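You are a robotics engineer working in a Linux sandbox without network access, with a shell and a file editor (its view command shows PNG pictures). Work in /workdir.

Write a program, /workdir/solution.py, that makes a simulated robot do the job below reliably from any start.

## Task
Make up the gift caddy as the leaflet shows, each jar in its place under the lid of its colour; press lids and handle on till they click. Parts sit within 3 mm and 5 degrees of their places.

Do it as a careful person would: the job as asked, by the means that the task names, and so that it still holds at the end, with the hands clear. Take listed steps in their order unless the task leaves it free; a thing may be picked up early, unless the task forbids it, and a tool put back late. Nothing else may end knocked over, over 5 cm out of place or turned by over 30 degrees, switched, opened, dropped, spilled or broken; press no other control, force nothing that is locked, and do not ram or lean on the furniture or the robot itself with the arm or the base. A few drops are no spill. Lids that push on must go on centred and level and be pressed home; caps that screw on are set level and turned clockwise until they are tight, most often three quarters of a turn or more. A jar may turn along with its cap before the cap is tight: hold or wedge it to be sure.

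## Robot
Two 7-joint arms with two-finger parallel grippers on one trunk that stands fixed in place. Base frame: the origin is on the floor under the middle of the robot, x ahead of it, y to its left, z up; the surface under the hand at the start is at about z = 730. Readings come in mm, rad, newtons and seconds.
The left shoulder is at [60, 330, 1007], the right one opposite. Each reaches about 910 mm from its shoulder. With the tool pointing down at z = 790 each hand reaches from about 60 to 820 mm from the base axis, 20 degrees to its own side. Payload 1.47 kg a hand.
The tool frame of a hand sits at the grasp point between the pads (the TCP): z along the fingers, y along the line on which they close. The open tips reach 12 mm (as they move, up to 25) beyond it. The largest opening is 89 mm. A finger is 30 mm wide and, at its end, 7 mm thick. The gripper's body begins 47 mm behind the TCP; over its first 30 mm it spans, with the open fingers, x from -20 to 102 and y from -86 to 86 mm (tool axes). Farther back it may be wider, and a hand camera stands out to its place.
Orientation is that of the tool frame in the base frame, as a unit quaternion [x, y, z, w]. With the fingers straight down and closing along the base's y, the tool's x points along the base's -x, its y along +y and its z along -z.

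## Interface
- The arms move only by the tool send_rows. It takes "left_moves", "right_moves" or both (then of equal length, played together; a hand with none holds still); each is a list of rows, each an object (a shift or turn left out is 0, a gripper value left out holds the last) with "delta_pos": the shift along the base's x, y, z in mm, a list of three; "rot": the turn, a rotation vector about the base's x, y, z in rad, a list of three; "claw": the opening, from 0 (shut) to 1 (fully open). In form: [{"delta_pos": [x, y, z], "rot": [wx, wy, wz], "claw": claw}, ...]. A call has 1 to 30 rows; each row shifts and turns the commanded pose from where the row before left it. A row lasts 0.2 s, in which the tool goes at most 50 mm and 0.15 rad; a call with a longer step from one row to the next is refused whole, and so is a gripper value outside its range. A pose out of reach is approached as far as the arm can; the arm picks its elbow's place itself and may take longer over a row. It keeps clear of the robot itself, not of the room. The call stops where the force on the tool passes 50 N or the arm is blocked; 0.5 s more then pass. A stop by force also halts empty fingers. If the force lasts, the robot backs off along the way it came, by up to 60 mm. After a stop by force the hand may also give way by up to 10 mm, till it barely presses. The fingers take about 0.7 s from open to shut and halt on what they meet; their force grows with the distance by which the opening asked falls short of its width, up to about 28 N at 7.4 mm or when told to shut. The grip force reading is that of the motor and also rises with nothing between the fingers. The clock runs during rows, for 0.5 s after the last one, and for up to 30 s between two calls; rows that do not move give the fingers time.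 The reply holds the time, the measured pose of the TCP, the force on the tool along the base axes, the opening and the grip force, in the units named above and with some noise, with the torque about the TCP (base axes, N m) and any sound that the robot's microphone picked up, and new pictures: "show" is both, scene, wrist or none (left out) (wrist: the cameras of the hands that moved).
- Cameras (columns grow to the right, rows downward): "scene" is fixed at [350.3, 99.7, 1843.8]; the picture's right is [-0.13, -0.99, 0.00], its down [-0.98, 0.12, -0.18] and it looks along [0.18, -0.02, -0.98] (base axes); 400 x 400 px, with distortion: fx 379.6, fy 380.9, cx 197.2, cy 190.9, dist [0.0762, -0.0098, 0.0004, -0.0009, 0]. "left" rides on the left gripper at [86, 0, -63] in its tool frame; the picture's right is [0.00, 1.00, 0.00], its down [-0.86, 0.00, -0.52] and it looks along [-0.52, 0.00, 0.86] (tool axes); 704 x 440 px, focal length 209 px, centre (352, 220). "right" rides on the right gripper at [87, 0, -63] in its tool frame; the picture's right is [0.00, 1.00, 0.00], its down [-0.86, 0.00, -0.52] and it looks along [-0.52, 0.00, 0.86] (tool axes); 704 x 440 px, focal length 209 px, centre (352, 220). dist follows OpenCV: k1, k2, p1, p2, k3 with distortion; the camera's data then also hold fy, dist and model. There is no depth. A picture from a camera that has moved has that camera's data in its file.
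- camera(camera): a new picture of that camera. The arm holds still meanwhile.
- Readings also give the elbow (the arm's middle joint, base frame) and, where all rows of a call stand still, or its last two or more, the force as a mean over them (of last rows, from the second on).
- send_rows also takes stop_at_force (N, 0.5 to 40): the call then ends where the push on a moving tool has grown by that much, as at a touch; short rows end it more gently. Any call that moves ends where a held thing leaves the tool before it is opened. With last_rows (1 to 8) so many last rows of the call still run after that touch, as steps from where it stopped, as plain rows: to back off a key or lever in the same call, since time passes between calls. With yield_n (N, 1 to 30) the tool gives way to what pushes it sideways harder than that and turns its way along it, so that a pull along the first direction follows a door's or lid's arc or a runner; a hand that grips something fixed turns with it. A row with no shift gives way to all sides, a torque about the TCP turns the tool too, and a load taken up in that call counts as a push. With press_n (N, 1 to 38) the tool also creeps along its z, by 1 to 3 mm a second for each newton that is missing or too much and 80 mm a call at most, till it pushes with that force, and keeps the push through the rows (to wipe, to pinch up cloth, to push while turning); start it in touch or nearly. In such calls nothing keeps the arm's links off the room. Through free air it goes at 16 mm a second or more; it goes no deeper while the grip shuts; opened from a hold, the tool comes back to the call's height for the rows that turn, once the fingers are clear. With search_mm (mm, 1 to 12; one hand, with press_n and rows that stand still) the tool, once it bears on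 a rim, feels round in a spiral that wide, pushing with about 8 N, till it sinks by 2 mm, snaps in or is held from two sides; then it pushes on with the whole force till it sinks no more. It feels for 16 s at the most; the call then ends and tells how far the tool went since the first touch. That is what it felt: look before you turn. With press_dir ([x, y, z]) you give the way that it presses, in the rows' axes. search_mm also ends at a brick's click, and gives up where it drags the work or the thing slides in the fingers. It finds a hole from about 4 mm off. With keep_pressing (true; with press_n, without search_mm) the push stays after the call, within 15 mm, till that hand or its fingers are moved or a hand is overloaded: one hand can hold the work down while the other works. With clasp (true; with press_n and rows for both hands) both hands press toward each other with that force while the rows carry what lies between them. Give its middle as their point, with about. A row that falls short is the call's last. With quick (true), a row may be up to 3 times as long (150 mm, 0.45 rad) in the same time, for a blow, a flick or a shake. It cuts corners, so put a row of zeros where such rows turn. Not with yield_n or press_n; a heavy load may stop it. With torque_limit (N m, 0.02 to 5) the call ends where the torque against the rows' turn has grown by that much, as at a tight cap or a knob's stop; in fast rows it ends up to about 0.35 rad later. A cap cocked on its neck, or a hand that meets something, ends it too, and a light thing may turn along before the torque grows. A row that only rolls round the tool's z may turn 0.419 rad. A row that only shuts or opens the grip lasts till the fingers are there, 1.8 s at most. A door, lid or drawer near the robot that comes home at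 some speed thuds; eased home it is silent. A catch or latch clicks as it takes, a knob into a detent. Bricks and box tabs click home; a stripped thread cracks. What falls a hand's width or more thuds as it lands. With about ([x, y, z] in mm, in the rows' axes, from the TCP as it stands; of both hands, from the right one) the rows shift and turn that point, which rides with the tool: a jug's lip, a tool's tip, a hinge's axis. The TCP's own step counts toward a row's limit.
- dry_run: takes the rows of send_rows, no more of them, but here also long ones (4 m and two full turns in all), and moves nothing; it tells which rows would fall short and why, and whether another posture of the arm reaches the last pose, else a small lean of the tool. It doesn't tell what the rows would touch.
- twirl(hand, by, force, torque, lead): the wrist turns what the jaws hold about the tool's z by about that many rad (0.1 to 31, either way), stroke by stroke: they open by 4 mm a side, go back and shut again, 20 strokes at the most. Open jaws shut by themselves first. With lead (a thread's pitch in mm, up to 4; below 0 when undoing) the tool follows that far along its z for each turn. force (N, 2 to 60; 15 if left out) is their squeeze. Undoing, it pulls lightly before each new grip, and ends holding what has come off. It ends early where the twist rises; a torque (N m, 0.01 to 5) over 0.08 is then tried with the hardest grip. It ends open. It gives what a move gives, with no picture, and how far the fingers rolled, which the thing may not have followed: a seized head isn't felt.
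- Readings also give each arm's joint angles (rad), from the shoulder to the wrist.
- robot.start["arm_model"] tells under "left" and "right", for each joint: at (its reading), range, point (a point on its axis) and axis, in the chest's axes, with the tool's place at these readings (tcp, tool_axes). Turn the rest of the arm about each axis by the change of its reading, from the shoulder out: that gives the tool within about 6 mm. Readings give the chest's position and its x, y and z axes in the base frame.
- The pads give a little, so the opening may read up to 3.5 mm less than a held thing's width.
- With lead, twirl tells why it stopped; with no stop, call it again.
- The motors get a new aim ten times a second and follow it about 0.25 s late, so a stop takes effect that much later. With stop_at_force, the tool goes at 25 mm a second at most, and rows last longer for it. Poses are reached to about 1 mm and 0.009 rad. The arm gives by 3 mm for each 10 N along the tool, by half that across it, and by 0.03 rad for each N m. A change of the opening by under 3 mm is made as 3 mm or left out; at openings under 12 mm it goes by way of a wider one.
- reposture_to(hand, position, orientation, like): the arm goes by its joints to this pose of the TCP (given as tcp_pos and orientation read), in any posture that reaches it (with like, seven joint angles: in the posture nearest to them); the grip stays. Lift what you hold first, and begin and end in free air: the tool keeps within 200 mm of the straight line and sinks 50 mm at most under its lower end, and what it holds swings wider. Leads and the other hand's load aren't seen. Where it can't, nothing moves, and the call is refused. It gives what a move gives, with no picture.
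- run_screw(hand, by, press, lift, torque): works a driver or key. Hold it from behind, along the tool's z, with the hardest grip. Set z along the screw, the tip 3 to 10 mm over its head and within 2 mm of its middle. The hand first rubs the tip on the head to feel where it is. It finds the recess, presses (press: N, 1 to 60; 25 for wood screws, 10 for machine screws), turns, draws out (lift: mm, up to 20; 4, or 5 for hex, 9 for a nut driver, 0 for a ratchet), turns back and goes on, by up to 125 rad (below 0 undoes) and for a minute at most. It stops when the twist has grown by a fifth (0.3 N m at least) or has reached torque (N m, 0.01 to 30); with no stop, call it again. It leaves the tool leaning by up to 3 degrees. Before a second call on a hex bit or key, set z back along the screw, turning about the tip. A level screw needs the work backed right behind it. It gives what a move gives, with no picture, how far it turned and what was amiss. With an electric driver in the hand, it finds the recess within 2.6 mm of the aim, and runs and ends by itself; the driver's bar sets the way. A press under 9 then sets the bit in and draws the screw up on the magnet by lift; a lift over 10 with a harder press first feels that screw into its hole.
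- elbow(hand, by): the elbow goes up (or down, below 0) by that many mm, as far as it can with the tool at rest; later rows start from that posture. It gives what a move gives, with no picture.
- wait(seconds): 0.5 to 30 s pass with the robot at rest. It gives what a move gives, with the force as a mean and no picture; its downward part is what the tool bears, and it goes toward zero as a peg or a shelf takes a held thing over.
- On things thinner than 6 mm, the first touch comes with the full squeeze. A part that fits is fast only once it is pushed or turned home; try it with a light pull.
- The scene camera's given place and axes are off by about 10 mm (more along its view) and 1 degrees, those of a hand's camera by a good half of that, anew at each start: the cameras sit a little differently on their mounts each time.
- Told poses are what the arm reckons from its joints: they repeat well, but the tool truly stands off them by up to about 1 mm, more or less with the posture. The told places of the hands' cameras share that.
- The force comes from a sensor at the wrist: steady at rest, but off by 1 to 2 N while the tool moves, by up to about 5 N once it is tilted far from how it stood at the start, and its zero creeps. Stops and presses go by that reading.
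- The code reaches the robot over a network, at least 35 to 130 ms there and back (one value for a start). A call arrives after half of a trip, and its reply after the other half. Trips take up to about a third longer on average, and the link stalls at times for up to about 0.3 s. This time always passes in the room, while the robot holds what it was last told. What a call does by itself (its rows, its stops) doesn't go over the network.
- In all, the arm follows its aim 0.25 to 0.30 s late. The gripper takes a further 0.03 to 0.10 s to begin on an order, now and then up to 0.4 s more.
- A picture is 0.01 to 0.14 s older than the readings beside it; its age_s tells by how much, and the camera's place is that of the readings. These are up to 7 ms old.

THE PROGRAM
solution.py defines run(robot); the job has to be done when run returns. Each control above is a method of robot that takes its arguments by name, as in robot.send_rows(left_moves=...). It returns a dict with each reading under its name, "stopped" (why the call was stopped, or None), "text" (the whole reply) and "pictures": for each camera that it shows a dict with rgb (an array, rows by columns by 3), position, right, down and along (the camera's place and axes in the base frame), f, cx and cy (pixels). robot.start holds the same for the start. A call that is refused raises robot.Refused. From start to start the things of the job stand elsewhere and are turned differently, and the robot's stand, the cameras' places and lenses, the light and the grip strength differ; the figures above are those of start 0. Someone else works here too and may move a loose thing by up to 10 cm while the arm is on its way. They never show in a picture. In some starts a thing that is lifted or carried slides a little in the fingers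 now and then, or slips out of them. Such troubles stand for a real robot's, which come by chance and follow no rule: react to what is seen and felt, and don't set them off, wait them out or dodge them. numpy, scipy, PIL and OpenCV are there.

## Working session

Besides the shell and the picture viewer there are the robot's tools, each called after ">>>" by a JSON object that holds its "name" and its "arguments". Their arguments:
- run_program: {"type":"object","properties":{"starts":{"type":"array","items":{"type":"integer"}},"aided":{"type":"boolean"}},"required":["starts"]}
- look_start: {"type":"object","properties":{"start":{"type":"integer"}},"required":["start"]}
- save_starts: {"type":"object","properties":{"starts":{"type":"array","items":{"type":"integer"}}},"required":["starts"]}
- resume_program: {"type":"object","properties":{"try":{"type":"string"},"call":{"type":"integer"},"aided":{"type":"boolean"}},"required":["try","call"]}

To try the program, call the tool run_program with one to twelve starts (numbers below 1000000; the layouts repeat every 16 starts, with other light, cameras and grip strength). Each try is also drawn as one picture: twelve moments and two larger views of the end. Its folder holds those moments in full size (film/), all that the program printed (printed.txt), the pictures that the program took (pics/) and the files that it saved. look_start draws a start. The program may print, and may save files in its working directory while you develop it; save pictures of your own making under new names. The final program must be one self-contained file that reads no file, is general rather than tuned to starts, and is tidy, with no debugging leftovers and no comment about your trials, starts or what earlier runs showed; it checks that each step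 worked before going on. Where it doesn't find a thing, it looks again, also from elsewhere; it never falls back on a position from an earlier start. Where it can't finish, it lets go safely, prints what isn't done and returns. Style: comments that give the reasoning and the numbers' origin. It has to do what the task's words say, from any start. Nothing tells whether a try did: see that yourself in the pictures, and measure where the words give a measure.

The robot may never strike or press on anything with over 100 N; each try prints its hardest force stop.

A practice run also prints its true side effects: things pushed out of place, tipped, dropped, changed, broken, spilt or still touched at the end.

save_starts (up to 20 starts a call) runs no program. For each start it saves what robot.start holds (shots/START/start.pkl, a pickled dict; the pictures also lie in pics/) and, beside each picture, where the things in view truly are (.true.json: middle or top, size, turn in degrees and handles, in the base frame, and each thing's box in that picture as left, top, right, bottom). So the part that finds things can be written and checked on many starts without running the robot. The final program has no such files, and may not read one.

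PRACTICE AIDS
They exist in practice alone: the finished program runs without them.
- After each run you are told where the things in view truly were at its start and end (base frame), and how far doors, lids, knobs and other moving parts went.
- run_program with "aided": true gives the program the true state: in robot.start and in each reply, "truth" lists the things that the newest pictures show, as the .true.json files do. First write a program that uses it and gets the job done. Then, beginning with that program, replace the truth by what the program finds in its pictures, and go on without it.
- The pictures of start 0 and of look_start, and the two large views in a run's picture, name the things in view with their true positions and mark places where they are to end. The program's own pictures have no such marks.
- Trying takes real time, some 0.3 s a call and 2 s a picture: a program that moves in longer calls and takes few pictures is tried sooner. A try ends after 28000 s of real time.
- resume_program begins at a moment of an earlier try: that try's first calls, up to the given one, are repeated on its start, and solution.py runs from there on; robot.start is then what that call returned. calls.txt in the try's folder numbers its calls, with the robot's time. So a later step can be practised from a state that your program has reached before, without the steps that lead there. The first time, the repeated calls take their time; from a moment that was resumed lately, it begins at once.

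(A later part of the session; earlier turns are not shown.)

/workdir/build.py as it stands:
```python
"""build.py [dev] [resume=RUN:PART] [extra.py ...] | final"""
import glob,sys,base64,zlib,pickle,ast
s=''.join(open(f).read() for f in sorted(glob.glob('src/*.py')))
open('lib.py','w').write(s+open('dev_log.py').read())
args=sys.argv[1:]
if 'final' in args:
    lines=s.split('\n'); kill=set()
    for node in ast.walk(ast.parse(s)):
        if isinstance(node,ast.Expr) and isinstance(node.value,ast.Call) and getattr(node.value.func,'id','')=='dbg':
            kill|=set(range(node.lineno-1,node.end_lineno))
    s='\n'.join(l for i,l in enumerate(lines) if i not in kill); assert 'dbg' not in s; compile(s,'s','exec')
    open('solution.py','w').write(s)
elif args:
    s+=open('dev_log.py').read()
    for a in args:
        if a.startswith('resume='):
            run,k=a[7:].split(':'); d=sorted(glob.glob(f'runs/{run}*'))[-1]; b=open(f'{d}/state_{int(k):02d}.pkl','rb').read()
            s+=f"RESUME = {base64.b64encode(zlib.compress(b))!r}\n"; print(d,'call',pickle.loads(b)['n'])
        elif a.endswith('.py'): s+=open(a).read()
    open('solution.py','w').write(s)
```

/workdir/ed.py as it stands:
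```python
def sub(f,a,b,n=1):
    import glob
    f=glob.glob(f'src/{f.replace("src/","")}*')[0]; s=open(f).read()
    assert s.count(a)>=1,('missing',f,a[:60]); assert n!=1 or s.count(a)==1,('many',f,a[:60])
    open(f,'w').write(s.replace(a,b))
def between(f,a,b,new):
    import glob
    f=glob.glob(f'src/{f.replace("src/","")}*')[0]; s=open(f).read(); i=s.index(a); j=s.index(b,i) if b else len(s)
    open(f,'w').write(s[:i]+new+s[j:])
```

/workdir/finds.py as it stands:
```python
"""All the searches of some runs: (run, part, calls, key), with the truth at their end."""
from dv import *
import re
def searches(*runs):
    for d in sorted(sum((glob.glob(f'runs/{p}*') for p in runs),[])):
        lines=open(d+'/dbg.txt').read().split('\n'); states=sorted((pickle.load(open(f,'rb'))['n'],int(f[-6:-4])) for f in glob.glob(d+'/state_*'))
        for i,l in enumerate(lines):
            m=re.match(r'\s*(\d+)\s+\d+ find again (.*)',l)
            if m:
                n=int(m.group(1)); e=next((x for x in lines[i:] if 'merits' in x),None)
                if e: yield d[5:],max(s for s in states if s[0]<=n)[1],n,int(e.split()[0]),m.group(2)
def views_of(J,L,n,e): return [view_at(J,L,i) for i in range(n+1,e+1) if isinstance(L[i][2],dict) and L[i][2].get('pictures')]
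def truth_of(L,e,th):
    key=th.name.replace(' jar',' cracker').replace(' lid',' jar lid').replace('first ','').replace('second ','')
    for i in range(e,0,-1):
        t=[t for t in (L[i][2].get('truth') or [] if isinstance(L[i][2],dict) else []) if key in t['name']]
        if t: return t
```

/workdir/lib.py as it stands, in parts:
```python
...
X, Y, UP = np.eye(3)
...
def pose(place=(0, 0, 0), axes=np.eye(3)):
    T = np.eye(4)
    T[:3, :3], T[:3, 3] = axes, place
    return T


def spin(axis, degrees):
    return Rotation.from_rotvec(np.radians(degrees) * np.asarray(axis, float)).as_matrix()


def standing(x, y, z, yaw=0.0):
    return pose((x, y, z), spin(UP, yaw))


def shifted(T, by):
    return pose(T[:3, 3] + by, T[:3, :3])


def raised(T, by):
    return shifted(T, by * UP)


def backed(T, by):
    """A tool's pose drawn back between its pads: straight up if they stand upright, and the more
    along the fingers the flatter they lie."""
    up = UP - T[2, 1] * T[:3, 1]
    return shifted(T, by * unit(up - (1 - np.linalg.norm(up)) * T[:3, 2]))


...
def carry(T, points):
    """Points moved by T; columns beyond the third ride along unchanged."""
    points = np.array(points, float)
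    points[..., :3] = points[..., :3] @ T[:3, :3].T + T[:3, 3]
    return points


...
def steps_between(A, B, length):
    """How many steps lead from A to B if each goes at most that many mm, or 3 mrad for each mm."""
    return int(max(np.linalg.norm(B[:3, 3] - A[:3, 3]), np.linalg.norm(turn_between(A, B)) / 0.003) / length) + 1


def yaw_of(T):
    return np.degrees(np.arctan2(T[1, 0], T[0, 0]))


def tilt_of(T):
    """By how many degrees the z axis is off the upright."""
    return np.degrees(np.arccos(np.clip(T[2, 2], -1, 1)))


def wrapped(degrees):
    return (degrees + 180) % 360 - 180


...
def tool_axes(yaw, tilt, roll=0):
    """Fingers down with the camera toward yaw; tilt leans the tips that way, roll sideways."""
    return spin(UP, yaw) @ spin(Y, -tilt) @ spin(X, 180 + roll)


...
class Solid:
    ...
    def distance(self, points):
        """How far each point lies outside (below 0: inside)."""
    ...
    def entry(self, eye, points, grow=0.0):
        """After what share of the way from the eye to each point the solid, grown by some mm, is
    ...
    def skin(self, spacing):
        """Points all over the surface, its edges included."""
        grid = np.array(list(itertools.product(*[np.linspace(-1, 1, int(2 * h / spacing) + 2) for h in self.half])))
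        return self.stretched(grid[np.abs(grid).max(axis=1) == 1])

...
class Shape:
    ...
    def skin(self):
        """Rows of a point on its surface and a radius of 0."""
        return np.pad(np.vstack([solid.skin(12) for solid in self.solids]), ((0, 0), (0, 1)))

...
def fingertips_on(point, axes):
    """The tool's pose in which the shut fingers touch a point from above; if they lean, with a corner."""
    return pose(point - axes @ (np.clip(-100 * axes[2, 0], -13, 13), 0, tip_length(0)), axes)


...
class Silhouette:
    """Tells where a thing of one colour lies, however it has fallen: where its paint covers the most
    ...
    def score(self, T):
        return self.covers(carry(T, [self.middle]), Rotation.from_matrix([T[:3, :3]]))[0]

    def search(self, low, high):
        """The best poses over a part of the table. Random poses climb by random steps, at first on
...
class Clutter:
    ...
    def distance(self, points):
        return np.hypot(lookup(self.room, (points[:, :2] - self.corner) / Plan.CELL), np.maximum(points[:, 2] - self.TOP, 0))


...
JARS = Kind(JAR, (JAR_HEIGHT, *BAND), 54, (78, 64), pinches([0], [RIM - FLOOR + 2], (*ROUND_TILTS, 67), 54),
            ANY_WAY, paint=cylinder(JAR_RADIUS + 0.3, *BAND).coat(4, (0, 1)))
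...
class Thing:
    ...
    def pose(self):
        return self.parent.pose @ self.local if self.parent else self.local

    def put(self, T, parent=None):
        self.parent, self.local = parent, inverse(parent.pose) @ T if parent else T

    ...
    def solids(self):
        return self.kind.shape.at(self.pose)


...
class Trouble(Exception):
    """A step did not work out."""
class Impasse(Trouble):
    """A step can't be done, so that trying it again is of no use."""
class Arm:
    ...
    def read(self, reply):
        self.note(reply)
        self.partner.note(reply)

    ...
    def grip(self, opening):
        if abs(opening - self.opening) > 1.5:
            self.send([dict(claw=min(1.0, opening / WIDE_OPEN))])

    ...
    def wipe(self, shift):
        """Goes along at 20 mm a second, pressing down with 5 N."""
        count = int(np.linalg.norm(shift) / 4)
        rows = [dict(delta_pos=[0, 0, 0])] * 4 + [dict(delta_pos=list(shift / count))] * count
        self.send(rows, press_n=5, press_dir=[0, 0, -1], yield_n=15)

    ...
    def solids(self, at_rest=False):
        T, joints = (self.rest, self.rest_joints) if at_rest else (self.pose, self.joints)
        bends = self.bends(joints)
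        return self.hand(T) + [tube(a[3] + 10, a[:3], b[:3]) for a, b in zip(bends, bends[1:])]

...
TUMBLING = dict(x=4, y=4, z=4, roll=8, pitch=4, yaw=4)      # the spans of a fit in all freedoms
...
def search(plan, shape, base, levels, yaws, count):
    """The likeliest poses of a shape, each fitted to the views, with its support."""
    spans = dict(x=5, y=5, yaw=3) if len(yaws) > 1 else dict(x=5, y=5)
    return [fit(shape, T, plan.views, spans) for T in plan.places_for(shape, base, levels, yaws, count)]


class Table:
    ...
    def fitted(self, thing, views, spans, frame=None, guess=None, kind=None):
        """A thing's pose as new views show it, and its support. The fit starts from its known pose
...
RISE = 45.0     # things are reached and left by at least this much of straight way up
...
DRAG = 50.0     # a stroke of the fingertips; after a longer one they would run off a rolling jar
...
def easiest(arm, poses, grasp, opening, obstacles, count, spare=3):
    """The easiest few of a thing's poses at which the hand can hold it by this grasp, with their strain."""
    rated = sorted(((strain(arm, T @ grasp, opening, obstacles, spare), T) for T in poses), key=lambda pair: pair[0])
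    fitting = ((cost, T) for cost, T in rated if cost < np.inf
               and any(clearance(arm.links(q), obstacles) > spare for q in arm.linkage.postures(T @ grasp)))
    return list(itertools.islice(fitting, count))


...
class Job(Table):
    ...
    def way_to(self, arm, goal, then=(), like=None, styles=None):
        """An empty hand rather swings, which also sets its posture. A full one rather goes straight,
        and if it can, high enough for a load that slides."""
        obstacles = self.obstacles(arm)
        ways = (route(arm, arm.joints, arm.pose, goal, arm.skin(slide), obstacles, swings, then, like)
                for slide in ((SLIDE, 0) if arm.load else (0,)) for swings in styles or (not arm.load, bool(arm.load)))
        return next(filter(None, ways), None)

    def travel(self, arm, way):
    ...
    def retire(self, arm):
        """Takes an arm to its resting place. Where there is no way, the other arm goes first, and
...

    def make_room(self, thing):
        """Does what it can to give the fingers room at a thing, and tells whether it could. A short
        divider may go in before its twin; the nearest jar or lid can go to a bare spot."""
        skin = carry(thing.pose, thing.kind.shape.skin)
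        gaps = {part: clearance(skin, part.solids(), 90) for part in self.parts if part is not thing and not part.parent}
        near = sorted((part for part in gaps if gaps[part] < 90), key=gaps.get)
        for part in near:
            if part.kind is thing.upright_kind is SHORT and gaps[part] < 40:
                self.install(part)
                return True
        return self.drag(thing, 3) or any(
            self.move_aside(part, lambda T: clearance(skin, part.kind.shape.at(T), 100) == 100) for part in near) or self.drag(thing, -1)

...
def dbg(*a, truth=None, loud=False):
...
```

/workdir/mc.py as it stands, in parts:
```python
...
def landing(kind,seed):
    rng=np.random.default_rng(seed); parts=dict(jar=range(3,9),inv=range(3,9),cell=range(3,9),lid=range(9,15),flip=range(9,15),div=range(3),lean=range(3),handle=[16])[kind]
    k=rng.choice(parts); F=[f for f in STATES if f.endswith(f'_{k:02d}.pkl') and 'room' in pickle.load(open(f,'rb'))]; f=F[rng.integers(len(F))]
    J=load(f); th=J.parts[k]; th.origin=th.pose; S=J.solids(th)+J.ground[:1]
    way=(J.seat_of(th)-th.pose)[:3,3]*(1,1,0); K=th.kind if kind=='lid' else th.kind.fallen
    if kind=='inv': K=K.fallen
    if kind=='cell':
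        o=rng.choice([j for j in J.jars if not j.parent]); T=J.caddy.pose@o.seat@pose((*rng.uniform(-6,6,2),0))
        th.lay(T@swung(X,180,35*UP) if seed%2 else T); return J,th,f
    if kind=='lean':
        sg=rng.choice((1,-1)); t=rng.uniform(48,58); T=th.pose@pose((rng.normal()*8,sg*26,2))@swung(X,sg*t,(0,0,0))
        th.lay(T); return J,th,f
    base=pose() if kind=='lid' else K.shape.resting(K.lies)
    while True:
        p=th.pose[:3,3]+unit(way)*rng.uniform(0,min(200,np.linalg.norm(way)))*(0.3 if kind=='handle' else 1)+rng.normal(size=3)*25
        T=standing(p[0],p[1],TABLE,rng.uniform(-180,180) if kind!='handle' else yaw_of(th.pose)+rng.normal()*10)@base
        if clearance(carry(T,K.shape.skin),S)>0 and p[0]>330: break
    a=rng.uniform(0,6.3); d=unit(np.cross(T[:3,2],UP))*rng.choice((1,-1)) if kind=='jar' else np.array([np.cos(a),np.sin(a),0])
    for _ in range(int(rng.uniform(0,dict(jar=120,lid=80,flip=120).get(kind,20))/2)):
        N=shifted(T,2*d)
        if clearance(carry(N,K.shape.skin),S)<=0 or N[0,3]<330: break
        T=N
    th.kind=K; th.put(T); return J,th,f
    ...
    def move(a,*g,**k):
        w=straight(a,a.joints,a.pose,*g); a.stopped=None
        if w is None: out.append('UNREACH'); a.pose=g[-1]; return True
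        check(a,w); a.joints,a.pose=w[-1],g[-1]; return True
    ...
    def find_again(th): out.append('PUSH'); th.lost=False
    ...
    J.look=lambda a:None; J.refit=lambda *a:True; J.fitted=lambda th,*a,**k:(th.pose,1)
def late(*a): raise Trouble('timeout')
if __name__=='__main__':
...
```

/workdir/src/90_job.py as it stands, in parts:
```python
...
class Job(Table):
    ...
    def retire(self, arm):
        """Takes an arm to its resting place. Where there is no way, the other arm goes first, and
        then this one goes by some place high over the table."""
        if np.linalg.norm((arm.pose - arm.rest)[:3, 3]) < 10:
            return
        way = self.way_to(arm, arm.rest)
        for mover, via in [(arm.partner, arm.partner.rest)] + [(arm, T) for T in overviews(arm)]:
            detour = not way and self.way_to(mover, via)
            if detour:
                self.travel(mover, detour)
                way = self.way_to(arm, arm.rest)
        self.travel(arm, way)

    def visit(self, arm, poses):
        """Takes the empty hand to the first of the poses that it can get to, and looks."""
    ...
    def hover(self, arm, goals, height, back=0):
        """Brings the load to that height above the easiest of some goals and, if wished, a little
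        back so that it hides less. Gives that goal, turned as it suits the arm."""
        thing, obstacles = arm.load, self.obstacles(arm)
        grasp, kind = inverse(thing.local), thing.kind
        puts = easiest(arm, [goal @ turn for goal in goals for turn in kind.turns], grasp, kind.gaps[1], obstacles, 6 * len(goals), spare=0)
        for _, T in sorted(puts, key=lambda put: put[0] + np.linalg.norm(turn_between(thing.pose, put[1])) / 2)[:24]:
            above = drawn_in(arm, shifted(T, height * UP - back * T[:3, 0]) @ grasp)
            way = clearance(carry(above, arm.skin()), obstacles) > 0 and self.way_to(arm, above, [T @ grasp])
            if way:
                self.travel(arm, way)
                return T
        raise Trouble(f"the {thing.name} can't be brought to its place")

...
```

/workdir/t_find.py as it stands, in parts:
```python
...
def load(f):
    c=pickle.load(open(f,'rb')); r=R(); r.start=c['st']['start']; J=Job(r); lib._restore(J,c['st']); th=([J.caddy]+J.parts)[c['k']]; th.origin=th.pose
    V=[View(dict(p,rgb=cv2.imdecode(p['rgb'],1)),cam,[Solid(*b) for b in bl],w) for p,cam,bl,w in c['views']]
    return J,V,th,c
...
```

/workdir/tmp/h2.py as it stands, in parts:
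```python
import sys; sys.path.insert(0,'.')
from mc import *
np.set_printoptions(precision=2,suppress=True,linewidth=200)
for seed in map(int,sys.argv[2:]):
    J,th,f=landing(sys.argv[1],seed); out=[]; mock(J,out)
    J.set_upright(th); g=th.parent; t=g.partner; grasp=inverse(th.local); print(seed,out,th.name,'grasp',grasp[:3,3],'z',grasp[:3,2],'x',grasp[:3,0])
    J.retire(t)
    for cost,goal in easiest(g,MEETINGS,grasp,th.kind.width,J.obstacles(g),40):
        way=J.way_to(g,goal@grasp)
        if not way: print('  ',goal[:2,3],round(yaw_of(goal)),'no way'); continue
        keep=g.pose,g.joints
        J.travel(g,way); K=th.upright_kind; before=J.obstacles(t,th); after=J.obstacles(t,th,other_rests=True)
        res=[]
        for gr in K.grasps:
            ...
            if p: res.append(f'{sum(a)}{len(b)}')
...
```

```bash
cd /workdir && ps aux --sort=-%cpu | head -6 | cut -c1-160; free -m; cat /tmp/bash_jobs.1000/1473f2705d49/stdout | tail -30 | cut -c1-160
```

```text
USER       PID %CPU %MEM    VSZ   RSS TTY      STAT START   TIME COMMAND
root         1  0.4  0.3  67216 14912 ?        S<Ll 00:23   2:30 /process_api --firecracker-init --addr 0.0.0.0:2024 --max-ws-buffer-size 32768 --block-local-co
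root      1785  0.3  0.0      0     0 ?        I    00:59   2:05 [kdamond.0]
root        43  0.0  0.0      0     0 ?        SN   00:23   0:09 [khugepaged]
               total        used        free      shared  buff/cache   available
Mem:            3984         403        3545          13         277        3581
Swap:              0           0           0
10 second short divider [658.6  70.4 732. ] [-0.2 -1.   0. ] [-1.   0.2  0. ] caddy [738.8  69.8] -11 [549.4  80.4]
12.9 {0: -1.0, 20: -11.4, 40: -15.3, 60: -18.0, 80: -16.0, 100: -16.2, 120: -17.4, 140: -14.6, 160: -10.5, 180: 2.1, 200: 2.6, 220: 1.8, 240: -1.4, 260: -3.9, 2
11 long divider [618.6  84.  732. ] [0.2 1.  0. ] [ 1.  -0.2  0. ] caddy [737.6  74. ] -11 [550.   80.8]
14.2 {0: 0.6, 20: 1.6, 40: 1.6, 60: -0.1, 80: -1.0, 100: -1.1, 120: -0.3, 140: 1.1, 160: 1.4, 180: 1.2, 200: -8.0, 220: -12.8, 240: -15.6, 260: -16.5, 280: -17.
14 long divider [558.8 -60.7 732. ] [-1.   0.2  0. ] [0.2 1.  0. ] caddy [721.   79.7] 0 [550.5  80. ]
25.8 {0: -9.0, 20: -11.1, 40: -14.6, 60: -16.5, 80: -16.6, 100: -16.1, 120: -15.0, 140: -13.2, 160: -9.5, 180: -0.9, 200: -6.4, 220: -11.4, 240: -14.4, 260: -15
```

```bash
cd /workdir && kill -- -$(cat /tmp/bash_jobs.1000/1473f2705d49/pid); grep -n "def drag" -A45 src/90_job.py | sed -n 14,34p
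```

```text
203-                  for turn in range(0, 360, 20) if all(abs(wrapped(turn - other)) > 30 for other in thing.futile)}
204-        for turn in sorted(merits, key=merits.get, reverse=True)[:5]:
205-            way = spin(UP, turn) @ along
206-            # A jar rolls half as far as the tips go, so they begin a little behind its top.
207-            spot = carry(thing.pose, thing.kind.paint[:, :3].mean(axis=0)) - 10 * way + 50 * UP
208-            depth = 100 * min(solid.entry(spot, [spot - 100 * UP])[0] for solid in thing.solids())
209-            if depth == 100 or merits[turn] < merit(0) + gain:
210-                continue
211-            for lean, aside, arm in itertools.product((0, 15, 30, 45, 58, 68), (0, 30, -30, 60, -60, 90, -90), self.arms):
212-                T = fingertips_on(spot - depth * UP, tool_axes(arm.bearing(spot) + aside, lean))
213-                end, obstacles = shifted(T, DRAG * way), self.obstacles(arm, thing, other_rests=True)
214-                if all(easiest(arm, [between(T, end, share)], pose(), 0, obstacles, 1) for share in (0, 0.5, 1)):
215-                    dbg("  drag", arm.side, T[:3, 3], way, lean, aside, round(merits[turn] - merit(0), 1))
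216-                    self.retire(arm.partner)
217-                    arm.grip(0)
218-                    self.travel(arm, self.way_to(arm, backed(T, RISE), [T, end]))
219-                    thing.lost = True
220-                    if not arm.move(raised(T, 10), raised(T, -22), step=5, guard=3):
221-                        dbg("   touch", (arm.pose - T)[:3, 3], arm.force - arm.idle_force)
222-                        arm.wipe(DRAG * way)
223-                        dbg("   wiped", (arm.pose - T)[:3, 3], arm.force - arm.idle_force)
```

```bash
cd /workdir && cat > tmp/e7.py <<'E'
from ed import *
between('90','    def drag','    def make_room','''    def strokes(self, thing, gain):
        """The directions (degrees) in which a drag would give a thing that much more room, or bring it
        in from afar; the best first, each with the points on the thing where it may begin."""
        points, others = carry(thing.pose, thing.kind.shape.skin[:, :3]), self.solids(thing) + self.ground[:1]

        def merit(shift):
            gaps = np.min([solid.distance(points + shift) for solid in others], axis=0)
            return gaps.clip(max=30).mean() + 3 * min(0, gaps.min()) - 0.3 * max(0, (points + shift)[:, 0].mean() - 700)

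        along = thing.pose[:3, 2 if thing in self.jars else 0]
        yaws = np.degrees(np.arctan2(along[1], along[0])) + np.arange(0, 360, 20)
        merits = {yaw: np.mean([merit(far * spin(UP, yaw) @ X) for far in np.linspace(DRAG / 5, DRAG, 5)]) - merit(0)
                  for yaw in yaws if all(abs(wrapped(yaw - other)) > 30 for other in thing.futile)}
        middle = carry(thing.pose, thing.kind.paint[:, :3].mean(axis=0))
        for yaw, aside in itertools.product(sorted(merits, key=merits.get, reverse=True)[:5], (0, 12, -12)):
            # A jar rolls half as far as the tips go, so they begin a little behind its top.
            above = middle + spin(UP, yaw) @ (-10, aside, 50)
            depth = 100 * min(solid.entry(above, [above - 100 * UP])[0] for solid in thing.solids())
            if depth < 100 and merits[yaw] > gain:
                yield yaw, above - depth * UP

    def drag(self, thing, gain):
        """Presses the shut fingertips on a thing that lies, and draws it some way over the table.
        Tells whether there was a way with such a gain."""
        if thing.parent or thing.kind is JARS or not thing.colour:
            return False
        for (yaw, spot), lean, arm in itertools.product(self.strokes(thing, gain), (0, 15, 30, 45, 58, 68), self.arms):
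            shift, obstacles = DRAG * spin(UP, yaw) @ X, self.obstacles(arm, thing, other_rests=True)
            starts = [fingertips_on(spot, tool_axes(yaw + turn, lean)) for turn in range(0, 360, 30)]
            for _, T in easiest(arm, starts, pose(), 0, obstacles, 7):
                if all(easiest(arm, [shifted(T, share * shift)], pose(), 0, obstacles, 1) for share in (0.5, 1)):
                    dbg("  drag", arm.side, T[:3, 3], shift, lean, round(yaw_of(T)))
                    was, thing.lost = thing.pose, True
                    self.retire(arm.partner)
                    arm.grip(0)
                    self.travel(arm, self.way_to(arm, backed(T, RISE), [T, shifted(T, shift)]))
                    if not arm.move(raised(T, 10), raised(T, -22), step=5, guard=3):
                        dbg("   touch", (arm.pose - T)[:3, 3], arm.force - arm.idle_force)
                        arm.wipe(shift)
                        dbg("   wiped", (arm.pose - T)[:3, 3], arm.force - arm.idle_force)
                    arm.move(backed(arm.pose, RISE), step=15)
                    thing.put(shifted(was, shift))
                    self.find_again(thing)
                    thing.futile = thing.futile + [yaw] if steps_between(was, thing.pose, 12) == 1 else []
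                    return True
        return False

''')
E
PYTHONPATH=. python tmp/e7.py && python build.py; sed -i 's/    while True:\n        p=th/XX/' mc.py; python - <<'E'
s=open('mc.py').read()
s=s.replace("rng.normal(size=3)*25\n","rng.normal(size=3)*sg; sg+=.2\n").replace("    while True:\n        p=","    sg=25\n    while True:\n        p=").replace("def late(*a): raise Trouble('timeout')","def late(*a): raise Impasse('timeout')")
open('mc.py','w').write(s)
E
export OMP_NUM_THREADS=1; (timeout 570 python mc.py div 0 30 > tmp/o1.txt 2>&1 & timeout 570 python mc.py jar 0 24 > tmp/o2.txt 2>&1; wait); cat tmp/o1.txt tmp/o2.txt | cut -c1-200
```

```text
div 0 [697 -62] FAIL no hand can take the | take:blur0 take:secr0 | 18s
div 1 [742 299] ok | take:firl0 over:firr46 9s
div 2 [792 -10] ok | take:blur38 take:orar0 PUSH PUSH take:secr0 over:secl12 24s
div 3 [373  24] ok | take:secl0 over:secr24 3s
div 4 [457  65] ok | take:secl0 over:secr24 3s
div 5 [441  58] ok | take:secl0 over:secr24 3s
div 6 [630  91] FAIL no hand can take the | take:pinl0 PUSH PUSH take:blul0 take:firl0 | 21s
div 7 [670 -50] ok | take:secl0 over:secr36 3s
div 8 [468 -45] ok | take:secl0 over:secr36 3s
div 9 [528 191] ok | take:secl12 take:grel0 take:firl0 over:firr36 16s
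div 10 [569 -15] ok | take:secr0 over:secl12 3s
div 11 [668 -84] ok | take:lonl0 over:lonr36 3s
div 12 [490   8] ok | take:firl0 over:firr46 5s
div 13 [531 -21] ok | take:secl0 over:secr12 3s
div 14 [401 124] ok | take:lonl0 over:lonr46 3s
div 15 [594 -33] ok | take:secl0 over:secr24 3s
div 16 [478 201] ok | take:firr0 over:firl12 3s
div 17 [594 -44] ok | take:secr0 over:secl12 3s
div 18 [389  20] ok | take:secl0 over:secr36 3s
div 19 [712 274] FAIL no hand can take the | take:firl0 | 7s
div 20 [461  37] ok | take:secr0 over:secl12 3s
div 21 [576 -68] ok | take:lonl0 over:lonr46 4s
div 22 [467  28] ok | take:grer0 PUSH take:secl0 over:secr12 18s
div 23 [638 318] FAIL no hand can set the  | take:blul0 take:oral0 PUSH take:pinl0 PUSH take:yell8 PUSH take:grel46 PUSH PUSH PUSH PUSH PUSH PUSH PUSH PUSH 68s
div 24 [492 213] ok | take:firr0 over:firl12 4s
div 25 [640 159] ok | PUSH take:pinl0 PUSH take:oral0 take:firl0 over:firr36 32s
div 26 [392  60] ok | take:secl0 over:secr36 3s
div 27 [656 308] FAIL no hand can set the  | take:oral0 PUSH take:blul0 PUSH take:yell8 take:pinl0 take:oral0 PUSH take:grel38 PUSH PUSH PUSH PUSH PUSH PUSH PUSH 32s
div 28 [500 -51] ok | take:firl0 over:firr36 4s
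div 29 [458 136] ok | take:secl0 over:secr12 3s
jar 0 [522 287] ok | take:oral0 take:oral32 take:oral8 22s
jar 1 [769 271] ok | take:grel0 take:grel32 take:grel22 22s
jar 2 [404 407] ok | take:oral32 take:oral0 4s
jar 3 [702 221] ok | PUSH take:blul0 take:blul0 take:blul32 take:blul8 43s
jar 4 [694 236] ok | take:blul32 take:blul8 5s
jar 5 [522 191] ok | take:blul32 take:blul0 5s
jar 6 [715 330] ok | take:grel20 take:grer30 6s
jar 7 [654 271] ok | take:oral0 take:oral32 take:oral8 10s
jar 8 [671 298] ok | take:blul0 take:blul32 take:blul0 11s
jar 9 [623 354] ok | take:grel30 take:grel32 take:grer30 8s
jar 10 [624 282] ok | take:blul32 take:blul8 5s
jar 11 [863 460] ok | PUSH take:redl30 take:redl32 take:redl8 11s
jar 12 [575 283] ok | take:pinl0 take:pinl32 take:pinl0 13s
jar 13 [546 179] ok | take:orar15 take:orar32 take:oral8 12s
jar 14 [754 447] ok | take:redl0 take:redl32 take:redl15 11s
jar 15 [567 248] ok | take:oral32 take:orar15 5s
jar 16 [515 247] ok | take:pinl0 take:pinl32 take:pinl0 23s
jar 17 [509 247] ok | take:blul20 take:blul0 5s
jar 18 [585 281] ok | take:oral32 take:oral8 5s
jar 19 [640 192] ok | take:pinl0 take:pinl32 take:pinl0 27s
jar 20 [508 220] ok | take:oral0 take:oral32 take:oral0 17s
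jar 21 [541 263] ok | take:yell0 take:yell32 take:yell22 9s
jar 22 [610 199] ok | take:blul0 take:blur32 take:blul0 11s
jar 23 [719 244] ok | PUSH take:redl20 UNREACH take:redl22 11s
```

```bash
cd /workdir && export OMP_NUM_THREADS=1; timeout 200 python mc.py div 0 6 19 -f -v | grep -v "cost" | cut -c1-150 | tail -30;  timeout 300 python tmp/h2.py div 0 6 19 2>&1 | cut -c1-200
```

```text
      aside blue lid
        gripped 58 [0. 0. 0.] [0.3 1.6 0.1]
        lowered [ 0.   0.  -1.5] [0.3 1.6 0.1] False
      aside second short divider
        gripped 40 [ 0.  0. -6.] [0.3 1.6 0.1]
      TROUBLE the second short divider can't be brought to its place
      TROUBLE no hand can take the second short divider to its place
div 0 [697 -62] FAIL no hand can take the | take:blur0 take:secr0 | 20s
      aside pink jar
        gripped 54 [0. 0. 0.] [ 0.2  0.1 -0.2]
        lowered [ 0.   0.  -1.5] [ 0.2  0.1 -0.2] False
        drag left [630.   80.9 758.5] [ 0.6 50.   0. ] 0 -1
        drag left [630.7 130.9 758.5] [ 0.6 50.   0. ] 0 -31
      aside blue jar
        gripped 54 [0. 0. 0.] [ 0.2  0.1 -0.2]
        lowered [ 0.   0.  -1.5] [ 0.2  0.1 -0.2] False
      aside first short divider
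        gripped 40 [ 0.  0. -6.] [ 0.2  0.1 -0.2]
      TROUBLE the first short divider can't be brought to its place
      TROUBLE no hand can take the first short divider to its place
div 6 [630  91] FAIL no hand can take the | take:pinl0 PUSH PUSH take:blul0 take:firl0 | 22s
      aside first short divider
        gripped 40 [ 0. -0. -6.] [-0.2 -0.3  0. ]
      TROUBLE the first short divider can't be brought to its place
      TROUBLE no hand can take the first short divider to its place
div 19 [712 274] FAIL no hand can take the | take:firl0 | 7s
Traceback (most recent call last):
  File "/workdir/tmp/h2.py", line 6, in <module>
    J.set_upright(th); g=th.parent; t=g.partner; grasp=inverse(th.local); print(seed,out,th.name,'grasp',grasp[:3,3],'z',grasp[:3,2],'x',grasp[:3,0])
    ~~~~~~~~~~~~~^^^^
  File "/workdir/lib.py", line 1930, in set_upright
    self.take_by(thing, lambda start: next(filter(None, choices(start)), None), failure)
    ~~~~~~~~~~~~^^^^^^^^^^^^^^^^^^^^^^^^^^^^^^^^^^^^^^^^^^^^^^^^^^^^^^^^^^^^^^^^^^^^^^^^
  File "/workdir/lib.py", line 1908, in take_by
    if thing.parent in self.arms or not (self.move_aside(thing, method) or self.make_room(thing)):
                                         ~~~~~~~~~~~~~~~^^^^^^^^^^^^^^^
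  File "/workdir/lib.py", line 1836, in move_aside
    self.set_down(choice.arm, [choice.goal])
    ~~~~~~~~~~~~~^^^^^^^^^^^^^^^^^^^^^^^^^^^
  File "/workdir/lib.py", line 1964, in set_down
    spot = self.hover(arm, spots, 30)
  File "/workdir/lib.py", line 2035, in hover
    raise Trouble(f"the {thing.name} can't be brought to its place")
lib.Trouble: the second short divider can't be brought to its place
```

```bash
cd /workdir && cat > tmp/e7.py <<'E'
from ed import *
sub('90','''        puts = easiest(arm, [goal @ turn for goal in goals for turn in kind.turns], grasp, kind.gaps[1], obstacles, 6 * len(goals), spare=0)
''','''        # Tips that have sunk to the table in taking it will meet the table first again.
        goals = [raised(goal, kind.sink) @ turn for goal in goals for turn in kind.turns]
        puts = easiest(arm, goals, grasp, kind.gaps[1], obstacles, 24, spare=0)
''')
sub('90','''                self.travel(arm, way)
                return T
''','''                self.travel(arm, way)
                return raised(T, -kind.sink)
''')
sub('90','''/ 2)[:24]:
            above = drawn_in''','''/ 2):
            above = drawn_in''')
E
grep -n "6 \* len(goals)" src/90_job.py; PYTHONPATH=. python tmp/e7.py && python build.py; export OMP_NUM_THREADS=1; timeout 300 python mc.py div 0 6 19 -f | cut -c1-150 | tail -30; cat build.py x_drop.py x_cfg.py
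```

```text
378:        puts = easiest(arm, [goal @ turn for goal in goals for turn in kind.turns], grasp, kind.gaps[1], obstacles, 6 * len(goals), spare=0)
div 0 [697 -62] ok | take:blur0 take:secr0 take:secl0 over:secr36 22s
div 6 [630  91] ok | take:pinl0 PUSH PUSH take:blul0 take:firl0 take:firl0 over:firr36 24s
div 19 [712 274] ok | take:firl0 take:firl0 over:firr36 4s
"""build.py [dev] [resume=RUN:PART] [extra.py ...] | final"""
import glob,sys,base64,zlib,pickle,ast
s=''.join(open(f).read() for f in sorted(glob.glob('src/*.py')))
open('lib.py','w').write(s+open('dev_log.py').read())
args=sys.argv[1:]
if 'final' in args:
    lines=s.split('\n'); kill=set()
    for node in ast.walk(ast.parse(s)):
        if isinstance(node,ast.Expr) and isinstance(node.value,ast.Call) and getattr(node.value.func,'id','')=='dbg':
            kill|=set(range(node.lineno-1,node.end_lineno))
    s='\n'.join(l for i,l in enumerate(lines) if i not in kill); assert 'dbg' not in s; compile(s,'s','exec')
    open('solution.py','w').write(s)
elif args:
    s+=open('dev_log.py').read()
    for a in args:
        if a.startswith('resume='):
            run,k=a[7:].split(':'); d=sorted(glob.glob(f'runs/{run}*'))[-1]; b=open(f'{d}/state_{int(k):02d}.pkl','rb').read()
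            s+=f"RESUME = {base64.b64encode(zlib.compress(b))!r}\n"; print(d,'call',pickle.loads(b)['n'])
        elif a.endswith('.py'): s+=open(a).read()
    open('solution.py','w').write(s)

# ---- DEV ONLY: let things fall on purpose, to practise the recovery
_send = Arm.send
_dropped = set()
_now = [None]
def _dropping(arm, rows, **o):
    t = arm.load
    if t and t is _now[0] and not o and len(rows) > 5 and t.name not in _dropped and any(k in t.name for k in DROP) and 'rot' in rows[0] and abs(t.pose[2, 3] - t.origin[2, 3]) < 20:
        _dropped.add(t.name)
        rng = np.random.default_rng(int(abs(arm.mount[:3, 3].sum()) * 1e4) + len(_dropped))
        k = int(rng.integers(*ROWS))
        rows = [dict(r) for r in rows[:k + 3]]; rows[min(k, len(rows) - 1)]['claw'] = min(1, (arm.opening + 25) / 89)
        _send(arm, rows); r = _send(arm, [dict(delta_pos=[0, 0, 0])] * 2)
        dbg('   DROPPED', t.name, k, arm.opening, loud=True); arm.stopped = 'dropped'; arm.opening = 0
        return r
    return _send(arm, rows, **o)
Arm.send = _dropping
def _practice(job):
    job.survey(); job.face_caddy()
    for k in ORDER:
        part = _now[0] = job.parts[k]
        if part.done or 9 <= k < 15 and not job.parts[k - 6].done: continue
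        try: job.persist(job.install, part); dbg('RESULT ok', part.name)
        except (Trouble, job.robot.Refused) as e:
            dbg('RESULT FAIL', part.name, e, loud=True); job.stand_down(); part.lost = False
            for p in job.parts: p.lost = False
    job.stand_down()
Job.run = _practice
DROP=('divider','handle'); ROWS=(1,6); ORDER=[0,1,2,16]
```

```bash
cd /workdir && export OMP_NUM_THREADS=1; timeout 400 python mkcases.py 028_start18 028_start19 028_start21 028_start23 028_start27 2>&1 | tail -5; ls tmp/cases | grep 028; cat > tmp/h5.py <<'E'
import sys; sys.path.insert(0,'.')
from t_find import *
J,V,th,c=load(sorted(glob.glob('tmp/cases/028_start19*'))[0])
kind=th.upright_kind
o=Silhouette(kind.paint,th.colour,V,J.solids(th))
G=o.search(c['looked'][:2]-250,c['looked'][:2]+250); most=o.score(G[0])
T0=standing(626,84,730,-91)
for T in (T0,G[0]):
    T1,s=J.fitted(th,V,TUMBLING,T@pose((0,0,20)),T,kind); print(T1[:3,3],tilt_of(T1),s,o.score(T1)/most,len(V))
E
python tmp/h5.py
```

```text
no truth 028_start18 227 handle
no truth 028_start19 236 handle
no truth 028_start21 187 handle
no truth 028_start27 223 handle
028_start18_080.pkl
028_start18_140.pkl
028_start18_179.pkl
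028_start19_051.pkl
028_start19_128.pkl
028_start21_050.pkl
028_start21_085.pkl
028_start21_139.pkl
028_start23_049.pkl
028_start23_113.pkl
028_start27_062.pkl
028_start27_100.pkl
028_start27_154.pkl
028_start27_176.pkl
[620.1  84.  729.4] 9.702460835127479 0.8138681600230132 0.7244130651044812 3
[619.6  88.5 729.6] 37.21023691195617 0.5290714290604769 0.8037676344347869 3
```

```bash
cd /workdir && echo "DROP=('divider','handle'); ROWS=(1,5); ORDER=[0,1,2,16]" > x_cfg.py && python build.py dev x_cfg.py x_drop.py
```

```text
(no output)
```

>>> {"name": "run_program", "arguments": {"starts": [16,17,20,23,27,30], "aided": true}}

```text
start 16: the program ran to its end; ended at 699 s after 304 calls; force stops 0; side effects: none; picture: runs/029_start16/film.png
truly, at the start (base frame, mm): gift caddy middle [716.0, 80.0, 753.0], turned -90.0 degrees; long divider middle [590.0, 80.0, 754.0], turned -90.0 degrees; short divider middle [510.0, 80.0, 754.0], turned -90.0 degrees; short divider middle [550.0, 80.0, 754.0], turned -90.0 degrees; red cracker jar middle [742.0, 268.0, 765.0], turned 173.0 degrees; yellow cracker jar middle [538.0, 293.0, 765.0], turned -156.0 degrees; green cracker jar middle [659.0, 391.0, 765.0], turned 43.0 degrees; pink cracker jar middle [633.0, 262.0, 765.0], turned 178.0 degrees; blue cracker jar middle [431.0, 234.0, 765.0], turned -166.0 degrees; orange cracker jar middle [491.0, 425.0, 765.0], turned -156.0 degrees; gift card middle [810.0, 325.0, 768.0], turned -90.0 degrees; red jar lid middle [449.0, -240.0, 737.0], turned -152.0 degrees; yellow jar lid middle [844.0, -209.0, 737.0], turned 31.0 degrees; green jar lid middle [594.0, -104.0, 737.0], turned -96.0 degrees; pink jar lid middle [408.0, -28.0, 737.0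], turned 45.0 degrees; blue jar lid middle [723.0, -121.0, 737.0], turned -73.0 degrees
truly, at the end (base frame, mm): gift caddy middle [714.0, 82.0, 753.0], turned -90.0 degrees; long divider middle [718.0, 82.0, 756.0], turned -89.0 degrees; short divider middle [719.0, 46.0, 756.0], turned 1.0 degrees; short divider middle [718.0, 118.0, 756.0], turned 0.0 degrees; red cracker jar middle [742.0, 268.0, 765.0], turned 173.0 degrees; yellow cracker jar middle [430.0, 330.0, 765.0], turned -141.0 degrees; green cracker jar middle [659.0, 391.0, 765.0], turned 43.0 degrees; pink cracker jar middle [429.0, 120.0, 765.0], turned 162.0 degrees; blue cracker jar middle [431.0, 234.0, 765.0], turned -166.0 degrees; orange cracker jar middle [491.0, 425.0, 765.0], turned -156.0 degrees; gift card middle [810.0, 325.0, 768.0], turned -90.0 degrees; red jar lid middle [448.0, -239.0, 737.0], turned -152.0 degrees; yellow jar lid middle [844.0, -209.0, 737.0], turned 31.0 degrees; green jar lid middle [482.0, -45.0, 737.0], turned -107.0 degrees; pink jar lid middle [408.0, -28.0, 737.0], turned 45.0 degrees; blue jar lid middle [792.0, -87.0, 737.0], turned -109.0 degrees
304 t699 cpu 145

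start 17: the program ran to its end; ended at 541 s after 232 calls; force stops 0; side effects: none; picture: runs/029_start17/film.png
truly, at the start (base frame, mm): gift caddy middle [732.0, 98.0, 753.0], turned -100.0 degrees; long divider middle [590.0, 80.0, 754.0], turned -90.0 degrees; short divider middle [510.0, 80.0, 754.0], turned -90.0 degrees; short divider middle [550.0, 80.0, 754.0], turned -90.0 degrees; red cracker jar middle [879.0, 427.0, 765.0], turned 43.0 degrees; yellow cracker jar middle [732.0, 437.0, 765.0], turned -165.0 degrees; green cracker jar middle [565.0, 259.0, 765.0], turned -34.0 degrees; pink cracker jar middle [427.0, 251.0, 765.0], turned 176.0 degrees; blue cracker jar middle [623.0, 368.0, 765.0], turned 138.0 degrees; orange cracker jar middle [523.0, 385.0, 765.0], turned -31.0 degrees; gift card middle [810.0, 325.0, 768.0], turned -90.0 degrees; red jar lid middle [464.0, -176.0, 737.0], turned -158.0 degrees; yellow jar lid middle [583.0, -216.0, 737.0], turned 41.0 degrees; green jar lid middle [423.0, 170.0, 737.0], turned -13.0 degrees; pink jar lid middle [442.0, 78.0, 737.0], turned -85.0 degrees; blue jar lid middle [622.0, -111.0, 737.0], turned 149.0 degrees
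truly, at the end (base frame, mm): gift caddy middle [730.0, 100.0, 753.0], turned -100.0 degrees; long divider middle [735.0, 99.0, 756.0], turned -99.0 degrees; short divider middle [729.0, 64.0, 756.0], turned 171.0 degrees; short divider middle [741.0, 135.0, 756.0], turned 170.0 degrees; red cracker jar middle [879.0, 427.0, 765.0], turned 43.0 degrees; yellow cracker jar middle [732.0, 437.0, 765.0], turned -165.0 degrees; green cracker jar middle [565.0, 259.0, 765.0], turned -34.0 degrees; pink cracker jar middle [427.0, 251.0, 765.0], turned 176.0 degrees; blue cracker jar middle [623.0, 368.0, 765.0], turned 138.0 degrees; orange cracker jar middle [523.0, 385.0, 765.0], turned -31.0 degrees; gift card middle [810.0, 325.0, 768.0], turned -90.0 degrees; red jar lid middle [464.0, -176.0, 737.0], turned -158.0 degrees; yellow jar lid middle [401.0, -29.0, 737.0], turned 71.0 degrees; green jar lid middle [423.0, 170.0, 737.0], turned -13.0 degrees; pink jar lid middle [442.0, 78.0, 737.0], turned -85.0 degrees; blue jar lid middle [622.0, -111.0, 737.0], turned 149.0 degrees
232 t541 cpu 104

start 20: the program ran to its end; ended at 803 s after 317 calls; force stops 0; side effects: none; picture: runs/029_start20/film.png
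truly, at the start (base frame, mm): gift caddy middle [720.0, 28.0, 753.0], turned -90.0 degrees; long divider middle [590.0, 30.0, 754.0], turned -90.0 degrees; short divider middle [510.0, 30.0, 754.0], turned -90.0 degrees; short divider middle [550.0, 30.0, 754.0], turned -90.0 degrees; red cracker jar middle [747.0, 245.0, 765.0], turned 90.0 degrees; yellow cracker jar middle [650.0, 224.0, 765.0], turned -166.0 degrees; green cracker jar middle [694.0, 361.0, 765.0], turned 23.0 degrees; pink cracker jar middle [420.0, 126.0, 765.0], turned -140.0 degrees; blue cracker jar middle [603.0, 333.0, 765.0], turned 117.0 degrees; orange cracker jar middle [457.0, 234.0, 765.0], turned 142.0 degrees; gift card middle [810.0, 275.0, 768.0], turned -90.0 degrees; red jar lid middle [429.0, 14.0, 737.0], turned 160.0 degrees; yellow jar lid middle [760.0, -206.0, 737.0], turned -22.0 degrees; green jar lid middle [516.0, -142.0, 737.0], turned -119.0 degrees; pink jar lid middle [341.0, -133.0, 737.0], turned -175.0 degrees; blue jar lid middle [672.0, -172.0, 737.0], turned 78.0 degrees
truly, at the end (base frame, mm): gift caddy middle [717.0, 32.0, 753.0], turned -90.0 degrees; long divider middle [722.0, 32.0, 756.0], turned -90.0 degrees; short divider middle [722.0, -4.0, 756.0], turned 0.0 degrees; short divider middle [722.0, 68.0, 756.0], turned 0.0 degrees; red cracker jar middle [747.0, 245.0, 765.0], turned 90.0 degrees; yellow cracker jar middle [650.0, 224.0, 765.0], turned -166.0 degrees; green cracker jar middle [694.0, 361.0, 765.0], turned 23.0 degrees; pink cracker jar middle [420.0, 126.0, 765.0], turned -140.0 degrees; blue cracker jar middle [603.0, 333.0, 765.0], turned 117.0 degrees; orange cracker jar middle [457.0, 234.0, 765.0], turned 142.0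 degrees; gift card middle [810.0, 275.0, 768.0], turned -90.0 degrees; red jar lid middle [429.0, 14.0, 737.0], turned 160.0 degrees; yellow jar lid middle [760.0, -205.0, 737.0], turned -22.0 degrees; green jar lid middle [516.0, -142.0, 737.0], turned -119.0 degrees; pink jar lid middle [341.0, -133.0, 737.0], turned -175.0 degrees; blue jar lid middle [672.0, -172.0, 737.0], turned 78.0 degrees
317 t802 cpu 181

start 23: the program crashed; ended at 387 s after 172 calls; force stops 0; side effects: caddy cross1 is still touched; picture: runs/029_start23/film.png
truly, at the start (base frame, mm): gift caddy middle [700.0, 83.0, 753.0], turned -96.0 degrees; long divider middle [590.0, 80.0, 754.0], turned -90.0 degrees; short divider middle [510.0, 80.0, 754.0], turned -90.0 degrees; short divider middle [550.0, 80.0, 754.0], turned -90.0 degrees; red cracker jar middle [864.0, 458.0, 765.0], turned 160.0 degrees; yellow cracker jar middle [541.0, 260.0, 765.0], turned -174.0 degrees; green cracker jar middle [680.0, 339.0, 765.0], turned -125.0 degrees; pink cracker jar middle [400.0, 126.0, 765.0], turned 169.0 degrees; blue cracker jar middle [571.0, 351.0, 765.0], turned -151.0 degrees; orange cracker jar middle [454.0, 290.0, 765.0], turned 171.0 degrees; gift card middle [810.0, 325.0, 768.0], turned -90.0 degrees; red jar lid middle [399.0, -79.0, 737.0], turned -95.0 degrees; yellow jar lid middle [457.0, -198.0, 737.0], turned 22.0 degrees; green jar lid middle [505.0, -98.0, 737.0], turned 51.0 degrees; pink jar lid middle [806.0, -129.0, 737.0], turned 115.0 degrees; blue jar lid middle [716.0, -106.0, 737.0], turned -94.0 degrees
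truly, at the end (base frame, mm): gift caddy middle [699.0, 83.0, 753.0], turned -96.0 degrees; long divider middle [287.0, 338.0, 732.0], turned 178.0 degrees; short divider middle [510.0, 80.0, 754.0], turned -90.0 degrees; short divider middle [549.0, 79.0, 755.0], turned -90.0 degrees; red cracker jar middle [864.0, 458.0, 765.0], turned 160.0 degrees; yellow cracker jar middle [541.0, 260.0, 765.0], turned -174.0 degrees; green cracker jar middle [680.0, 339.0, 765.0], turned -125.0 degrees; pink cracker jar middle [400.0, 126.0, 765.0], turned 169.0 degrees; orange cracker jar middle [454.0, 290.0, 765.0], turned 171.0 degrees; gift card middle [810.0, 325.0, 768.0], turned -90.0 degrees; red jar lid middle [399.0, -79.0, 737.0], turned -95.0 degrees; yellow jar lid middle [457.0, -198.0, 737.0], turned 22.0 degrees; green jar lid middle [505.0, -98.0, 737.0], turned 51.0 degrees; pink jar lid middle [806.0, -129.0, 737.0], turned 115.0 degrees; blue jar lid middle [716.0, -106.0, 737.0], turned -94.0 degrees; orange jar lid middle [599.0, -189.0, 737.0], turned -78.0 degrees
Traceback (most recent call last):
  File "solution.py", line 2413, in run
    job = Job(robot); job.run()
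                      ~~~~~~~^^
  File "solution.py", line 2440, in _practice
    try: job.persist(job.install, part); dbg('RESULT ok', part.name)
         ~~~~~~~~~~~^^^^^^^^^^^^^^^^^^^
  File "solution.py", line 2400, in _saving
    return _persist(job, step, *how)
  File "solution.py", line 2293, in persist
    return step(*how)
  File "solution.py", line 2272, in install
    put(part.parent, part)
    ~~~^^^^^^^^^^^^^^^^^^^
  File "solution.py", line 2206, in put_flat
    turn, _ = self.bring(arm, LIDS_TOP if is_card else RIM)
              ~~~~~~~~~~^^^^^^^^^^^^^^^^^^^^^^^^^^^^^^^^^^^
  File "solution.py", line 2043, in bring
    return inverse(seat) @ self.hover(arm, [seat], TABLE + clear_of + HOVER - seat[2, 3], back), self.sight(arm)
                           ~~~~~~~~~~^^^^^^^^^^^^^^^^^^^^^^^^^^^^^^^^^^^^^^^^^^^^^^^^^^^^^^^^^^
  File "solution.py", line 2035, in hover
    self.travel(arm, way)
    ~~~~~~~~~~~^^^^^^^^^^
  File "solution.py", line 1671, in travel
    arm.move(*way.up, *way.down)
    ~~~~~~~~^^^^^^^^^^^^^^^^^^^^
  File "solution.py", line 1167, in move
    self.send(rows, **({"stop_at_force": guard} if guard else {}))
    ~~~~~~~~~^^^^^^^^^^^^^^^^^^^^^^^^^^^^^^^^^^^^^^^^^^^^^^^^^^^^^
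  File "solution.py", line 2425, in _dropping
    if t and t is _now[0] and not o and len(rows) > 5 and t.name not in _dropped and any(k in t.name for k in DROP) and 'rot' in rows[0] and abs(t.pose[2, 3] - t.origin[2, 3]) < 20:
                                                                                                                                                                ~~~~~~~~^^^^^^
TypeError: 'NoneType' object is not subscriptable

start 27: the program ran to its end; ended at 956 s after 379 calls; force stops 0; side effects: none; picture: runs/029_start27/film.png
truly, at the start (base frame, mm): gift caddy middle [725.0, 120.0, 753.0], turned -80.0 degrees; long divider middle [590.0, 130.0, 754.0], turned -90.0 degrees; short divider middle [510.0, 130.0, 754.0], turned -90.0 degrees; short divider middle [550.0, 130.0, 754.0], turned -90.0 degrees; red cracker jar middle [553.0, 287.0, 765.0], turned 68.0 degrees; yellow cracker jar middle [423.0, 244.0, 765.0], turned 3.0 degrees; green cracker jar middle [787.0, 517.0, 765.0], turned 150.0 degrees; pink cracker jar middle [604.0, 466.0, 765.0], turned 106.0 degrees; blue cracker jar middle [563.0, 382.0, 765.0], turned -111.0 degrees; orange cracker jar middle [382.0, 350.0, 765.0], turned -29.0 degrees; gift card middle [810.0, 375.0, 768.0], turned -90.0 degrees; red jar lid middle [561.0, -161.0, 737.0], turned -93.0 degrees; yellow jar lid middle [564.0, -70.0, 737.0], turned 153.0 degrees; green jar lid middle [378.0, -108.0, 737.0], turned -171.0 degrees; pink jar lid middle [419.0, 106.0, 737.0], turned 166.0 degrees; blue jar lid middle [843.0, -92.0, 737.0], turned 175.0 degrees
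truly, at the end (base frame, mm): gift caddy middle [707.0, 119.0, 753.0], turned -99.0 degrees; long divider middle [711.0, 119.0, 756.0], turned 81.0 degrees; short divider middle [706.0, 83.0, 756.0], turned -8.0 degrees; short divider middle [717.0, 155.0, 756.0], turned 171.0 degrees; red cracker jar middle [461.0, 0.0, 765.0], turned 53.0 degrees; yellow cracker jar middle [423.0, 244.0, 765.0], turned 3.0 degrees; green cracker jar middle [787.0, 517.0, 765.0], turned 150.0 degrees; pink cracker jar middle [604.0, 466.0, 765.0], turned 106.0 degrees; blue cracker jar middle [563.0, 382.0, 765.0], turned -111.0 degrees; orange cracker jar middle [382.0, 350.0, 765.0], turned -29.0 degrees; gift card middle [810.0, 375.0, 768.0], turned -90.0 degrees; red jar lid middle [561.0, -161.0, 737.0], turned -93.0 degrees; yellow jar lid middle [564.0, -70.0, 737.0], turned 153.0 degrees; green jar lid middle [378.0, -108.0, 737.0], turned -171.0 degrees; pink jar lid middle [419.0, 106.0, 737.0], turned 166.0 degrees; blue jar lid middle [843.0, -92.0, 737.0], turned 175.0 degrees
379 t956 cpu 229

start 30: the program ran to its end; ended at 960 s after 394 calls; force stops 0; side effects: none; picture: runs/029_start30/film.png
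truly, at the start (base frame, mm): gift caddy middle [733.0, 122.0, 753.0], turned -105.0 degrees; long divider middle [590.0, 80.0, 754.0], turned -90.0 degrees; short divider middle [510.0, 80.0, 754.0], turned -90.0 degrees; short divider middle [550.0, 80.0, 754.0], turned -90.0 degrees; red cracker jar middle [573.0, 292.0, 765.0], turned 87.0 degrees; yellow cracker jar middle [536.0, 431.0, 765.0], turned -161.0 degrees; green cracker jar middle [754.0, 421.0, 765.0], turned 136.0 degrees; pink cracker jar middle [411.0, 224.0, 765.0], turned 113.0 degrees; blue cracker jar middle [656.0, 367.0, 765.0], turned 68.0 degrees; orange cracker jar middle [445.0, 325.0, 765.0], turned 159.0 degrees; gift card middle [810.0, 325.0, 768.0], turned -90.0 degrees; red jar lid middle [396.0, -126.0, 737.0], turned -172.0 degrees; yellow jar lid middle [721.0, -210.0, 737.0], turned -84.0 degrees; green jar lid middle [426.0, 43.0, 737.0], turned 0.0 degrees; pink jar lid middle [781.0, -111.0, 737.0], turned -133.0 degrees; blue jar lid middle [885.0, -198.0, 737.0], turned -55.0 degrees
truly, at the end (base frame, mm): gift caddy middle [731.0, 119.0, 753.0], turned -106.0 degrees; long divider middle [735.0, 119.0, 756.0], turned 74.0 degrees; short divider middle [510.0, 80.0, 754.0], turned -90.0 degrees; short divider middle [535.0, 71.0, 748.0], turned -88.0 degrees; red cracker jar middle [573.0, 292.0, 765.0], turned 87.0 degrees; yellow cracker jar middle [536.0, 431.0, 765.0], turned -161.0 degrees; green cracker jar middle [754.0, 421.0, 765.0], turned 136.0 degrees; pink cracker jar middle [411.0, 224.0, 765.0], turned 113.0 degrees; blue cracker jar middle [656.0, 367.0, 765.0], turned 68.0 degrees; orange cracker jar middle [445.0, 325.0, 765.0], turned 159.0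 degrees; gift card middle [810.0, 325.0, 768.0], turned -90.0 degrees; red jar lid middle [400.0, 122.0, 737.0], turned -157.0 degrees; yellow jar lid middle [520.0, -60.0, 737.0], turned -72.0 degrees; green jar lid middle [640.0, -60.0, 737.0], turned -14.0 degrees; pink jar lid middle [781.0, -111.0, 737.0], turned -133.0 degrees; blue jar lid middle [885.0, -198.0, 737.0], turned -55.0 degrees
394 t959 cpu 239
```

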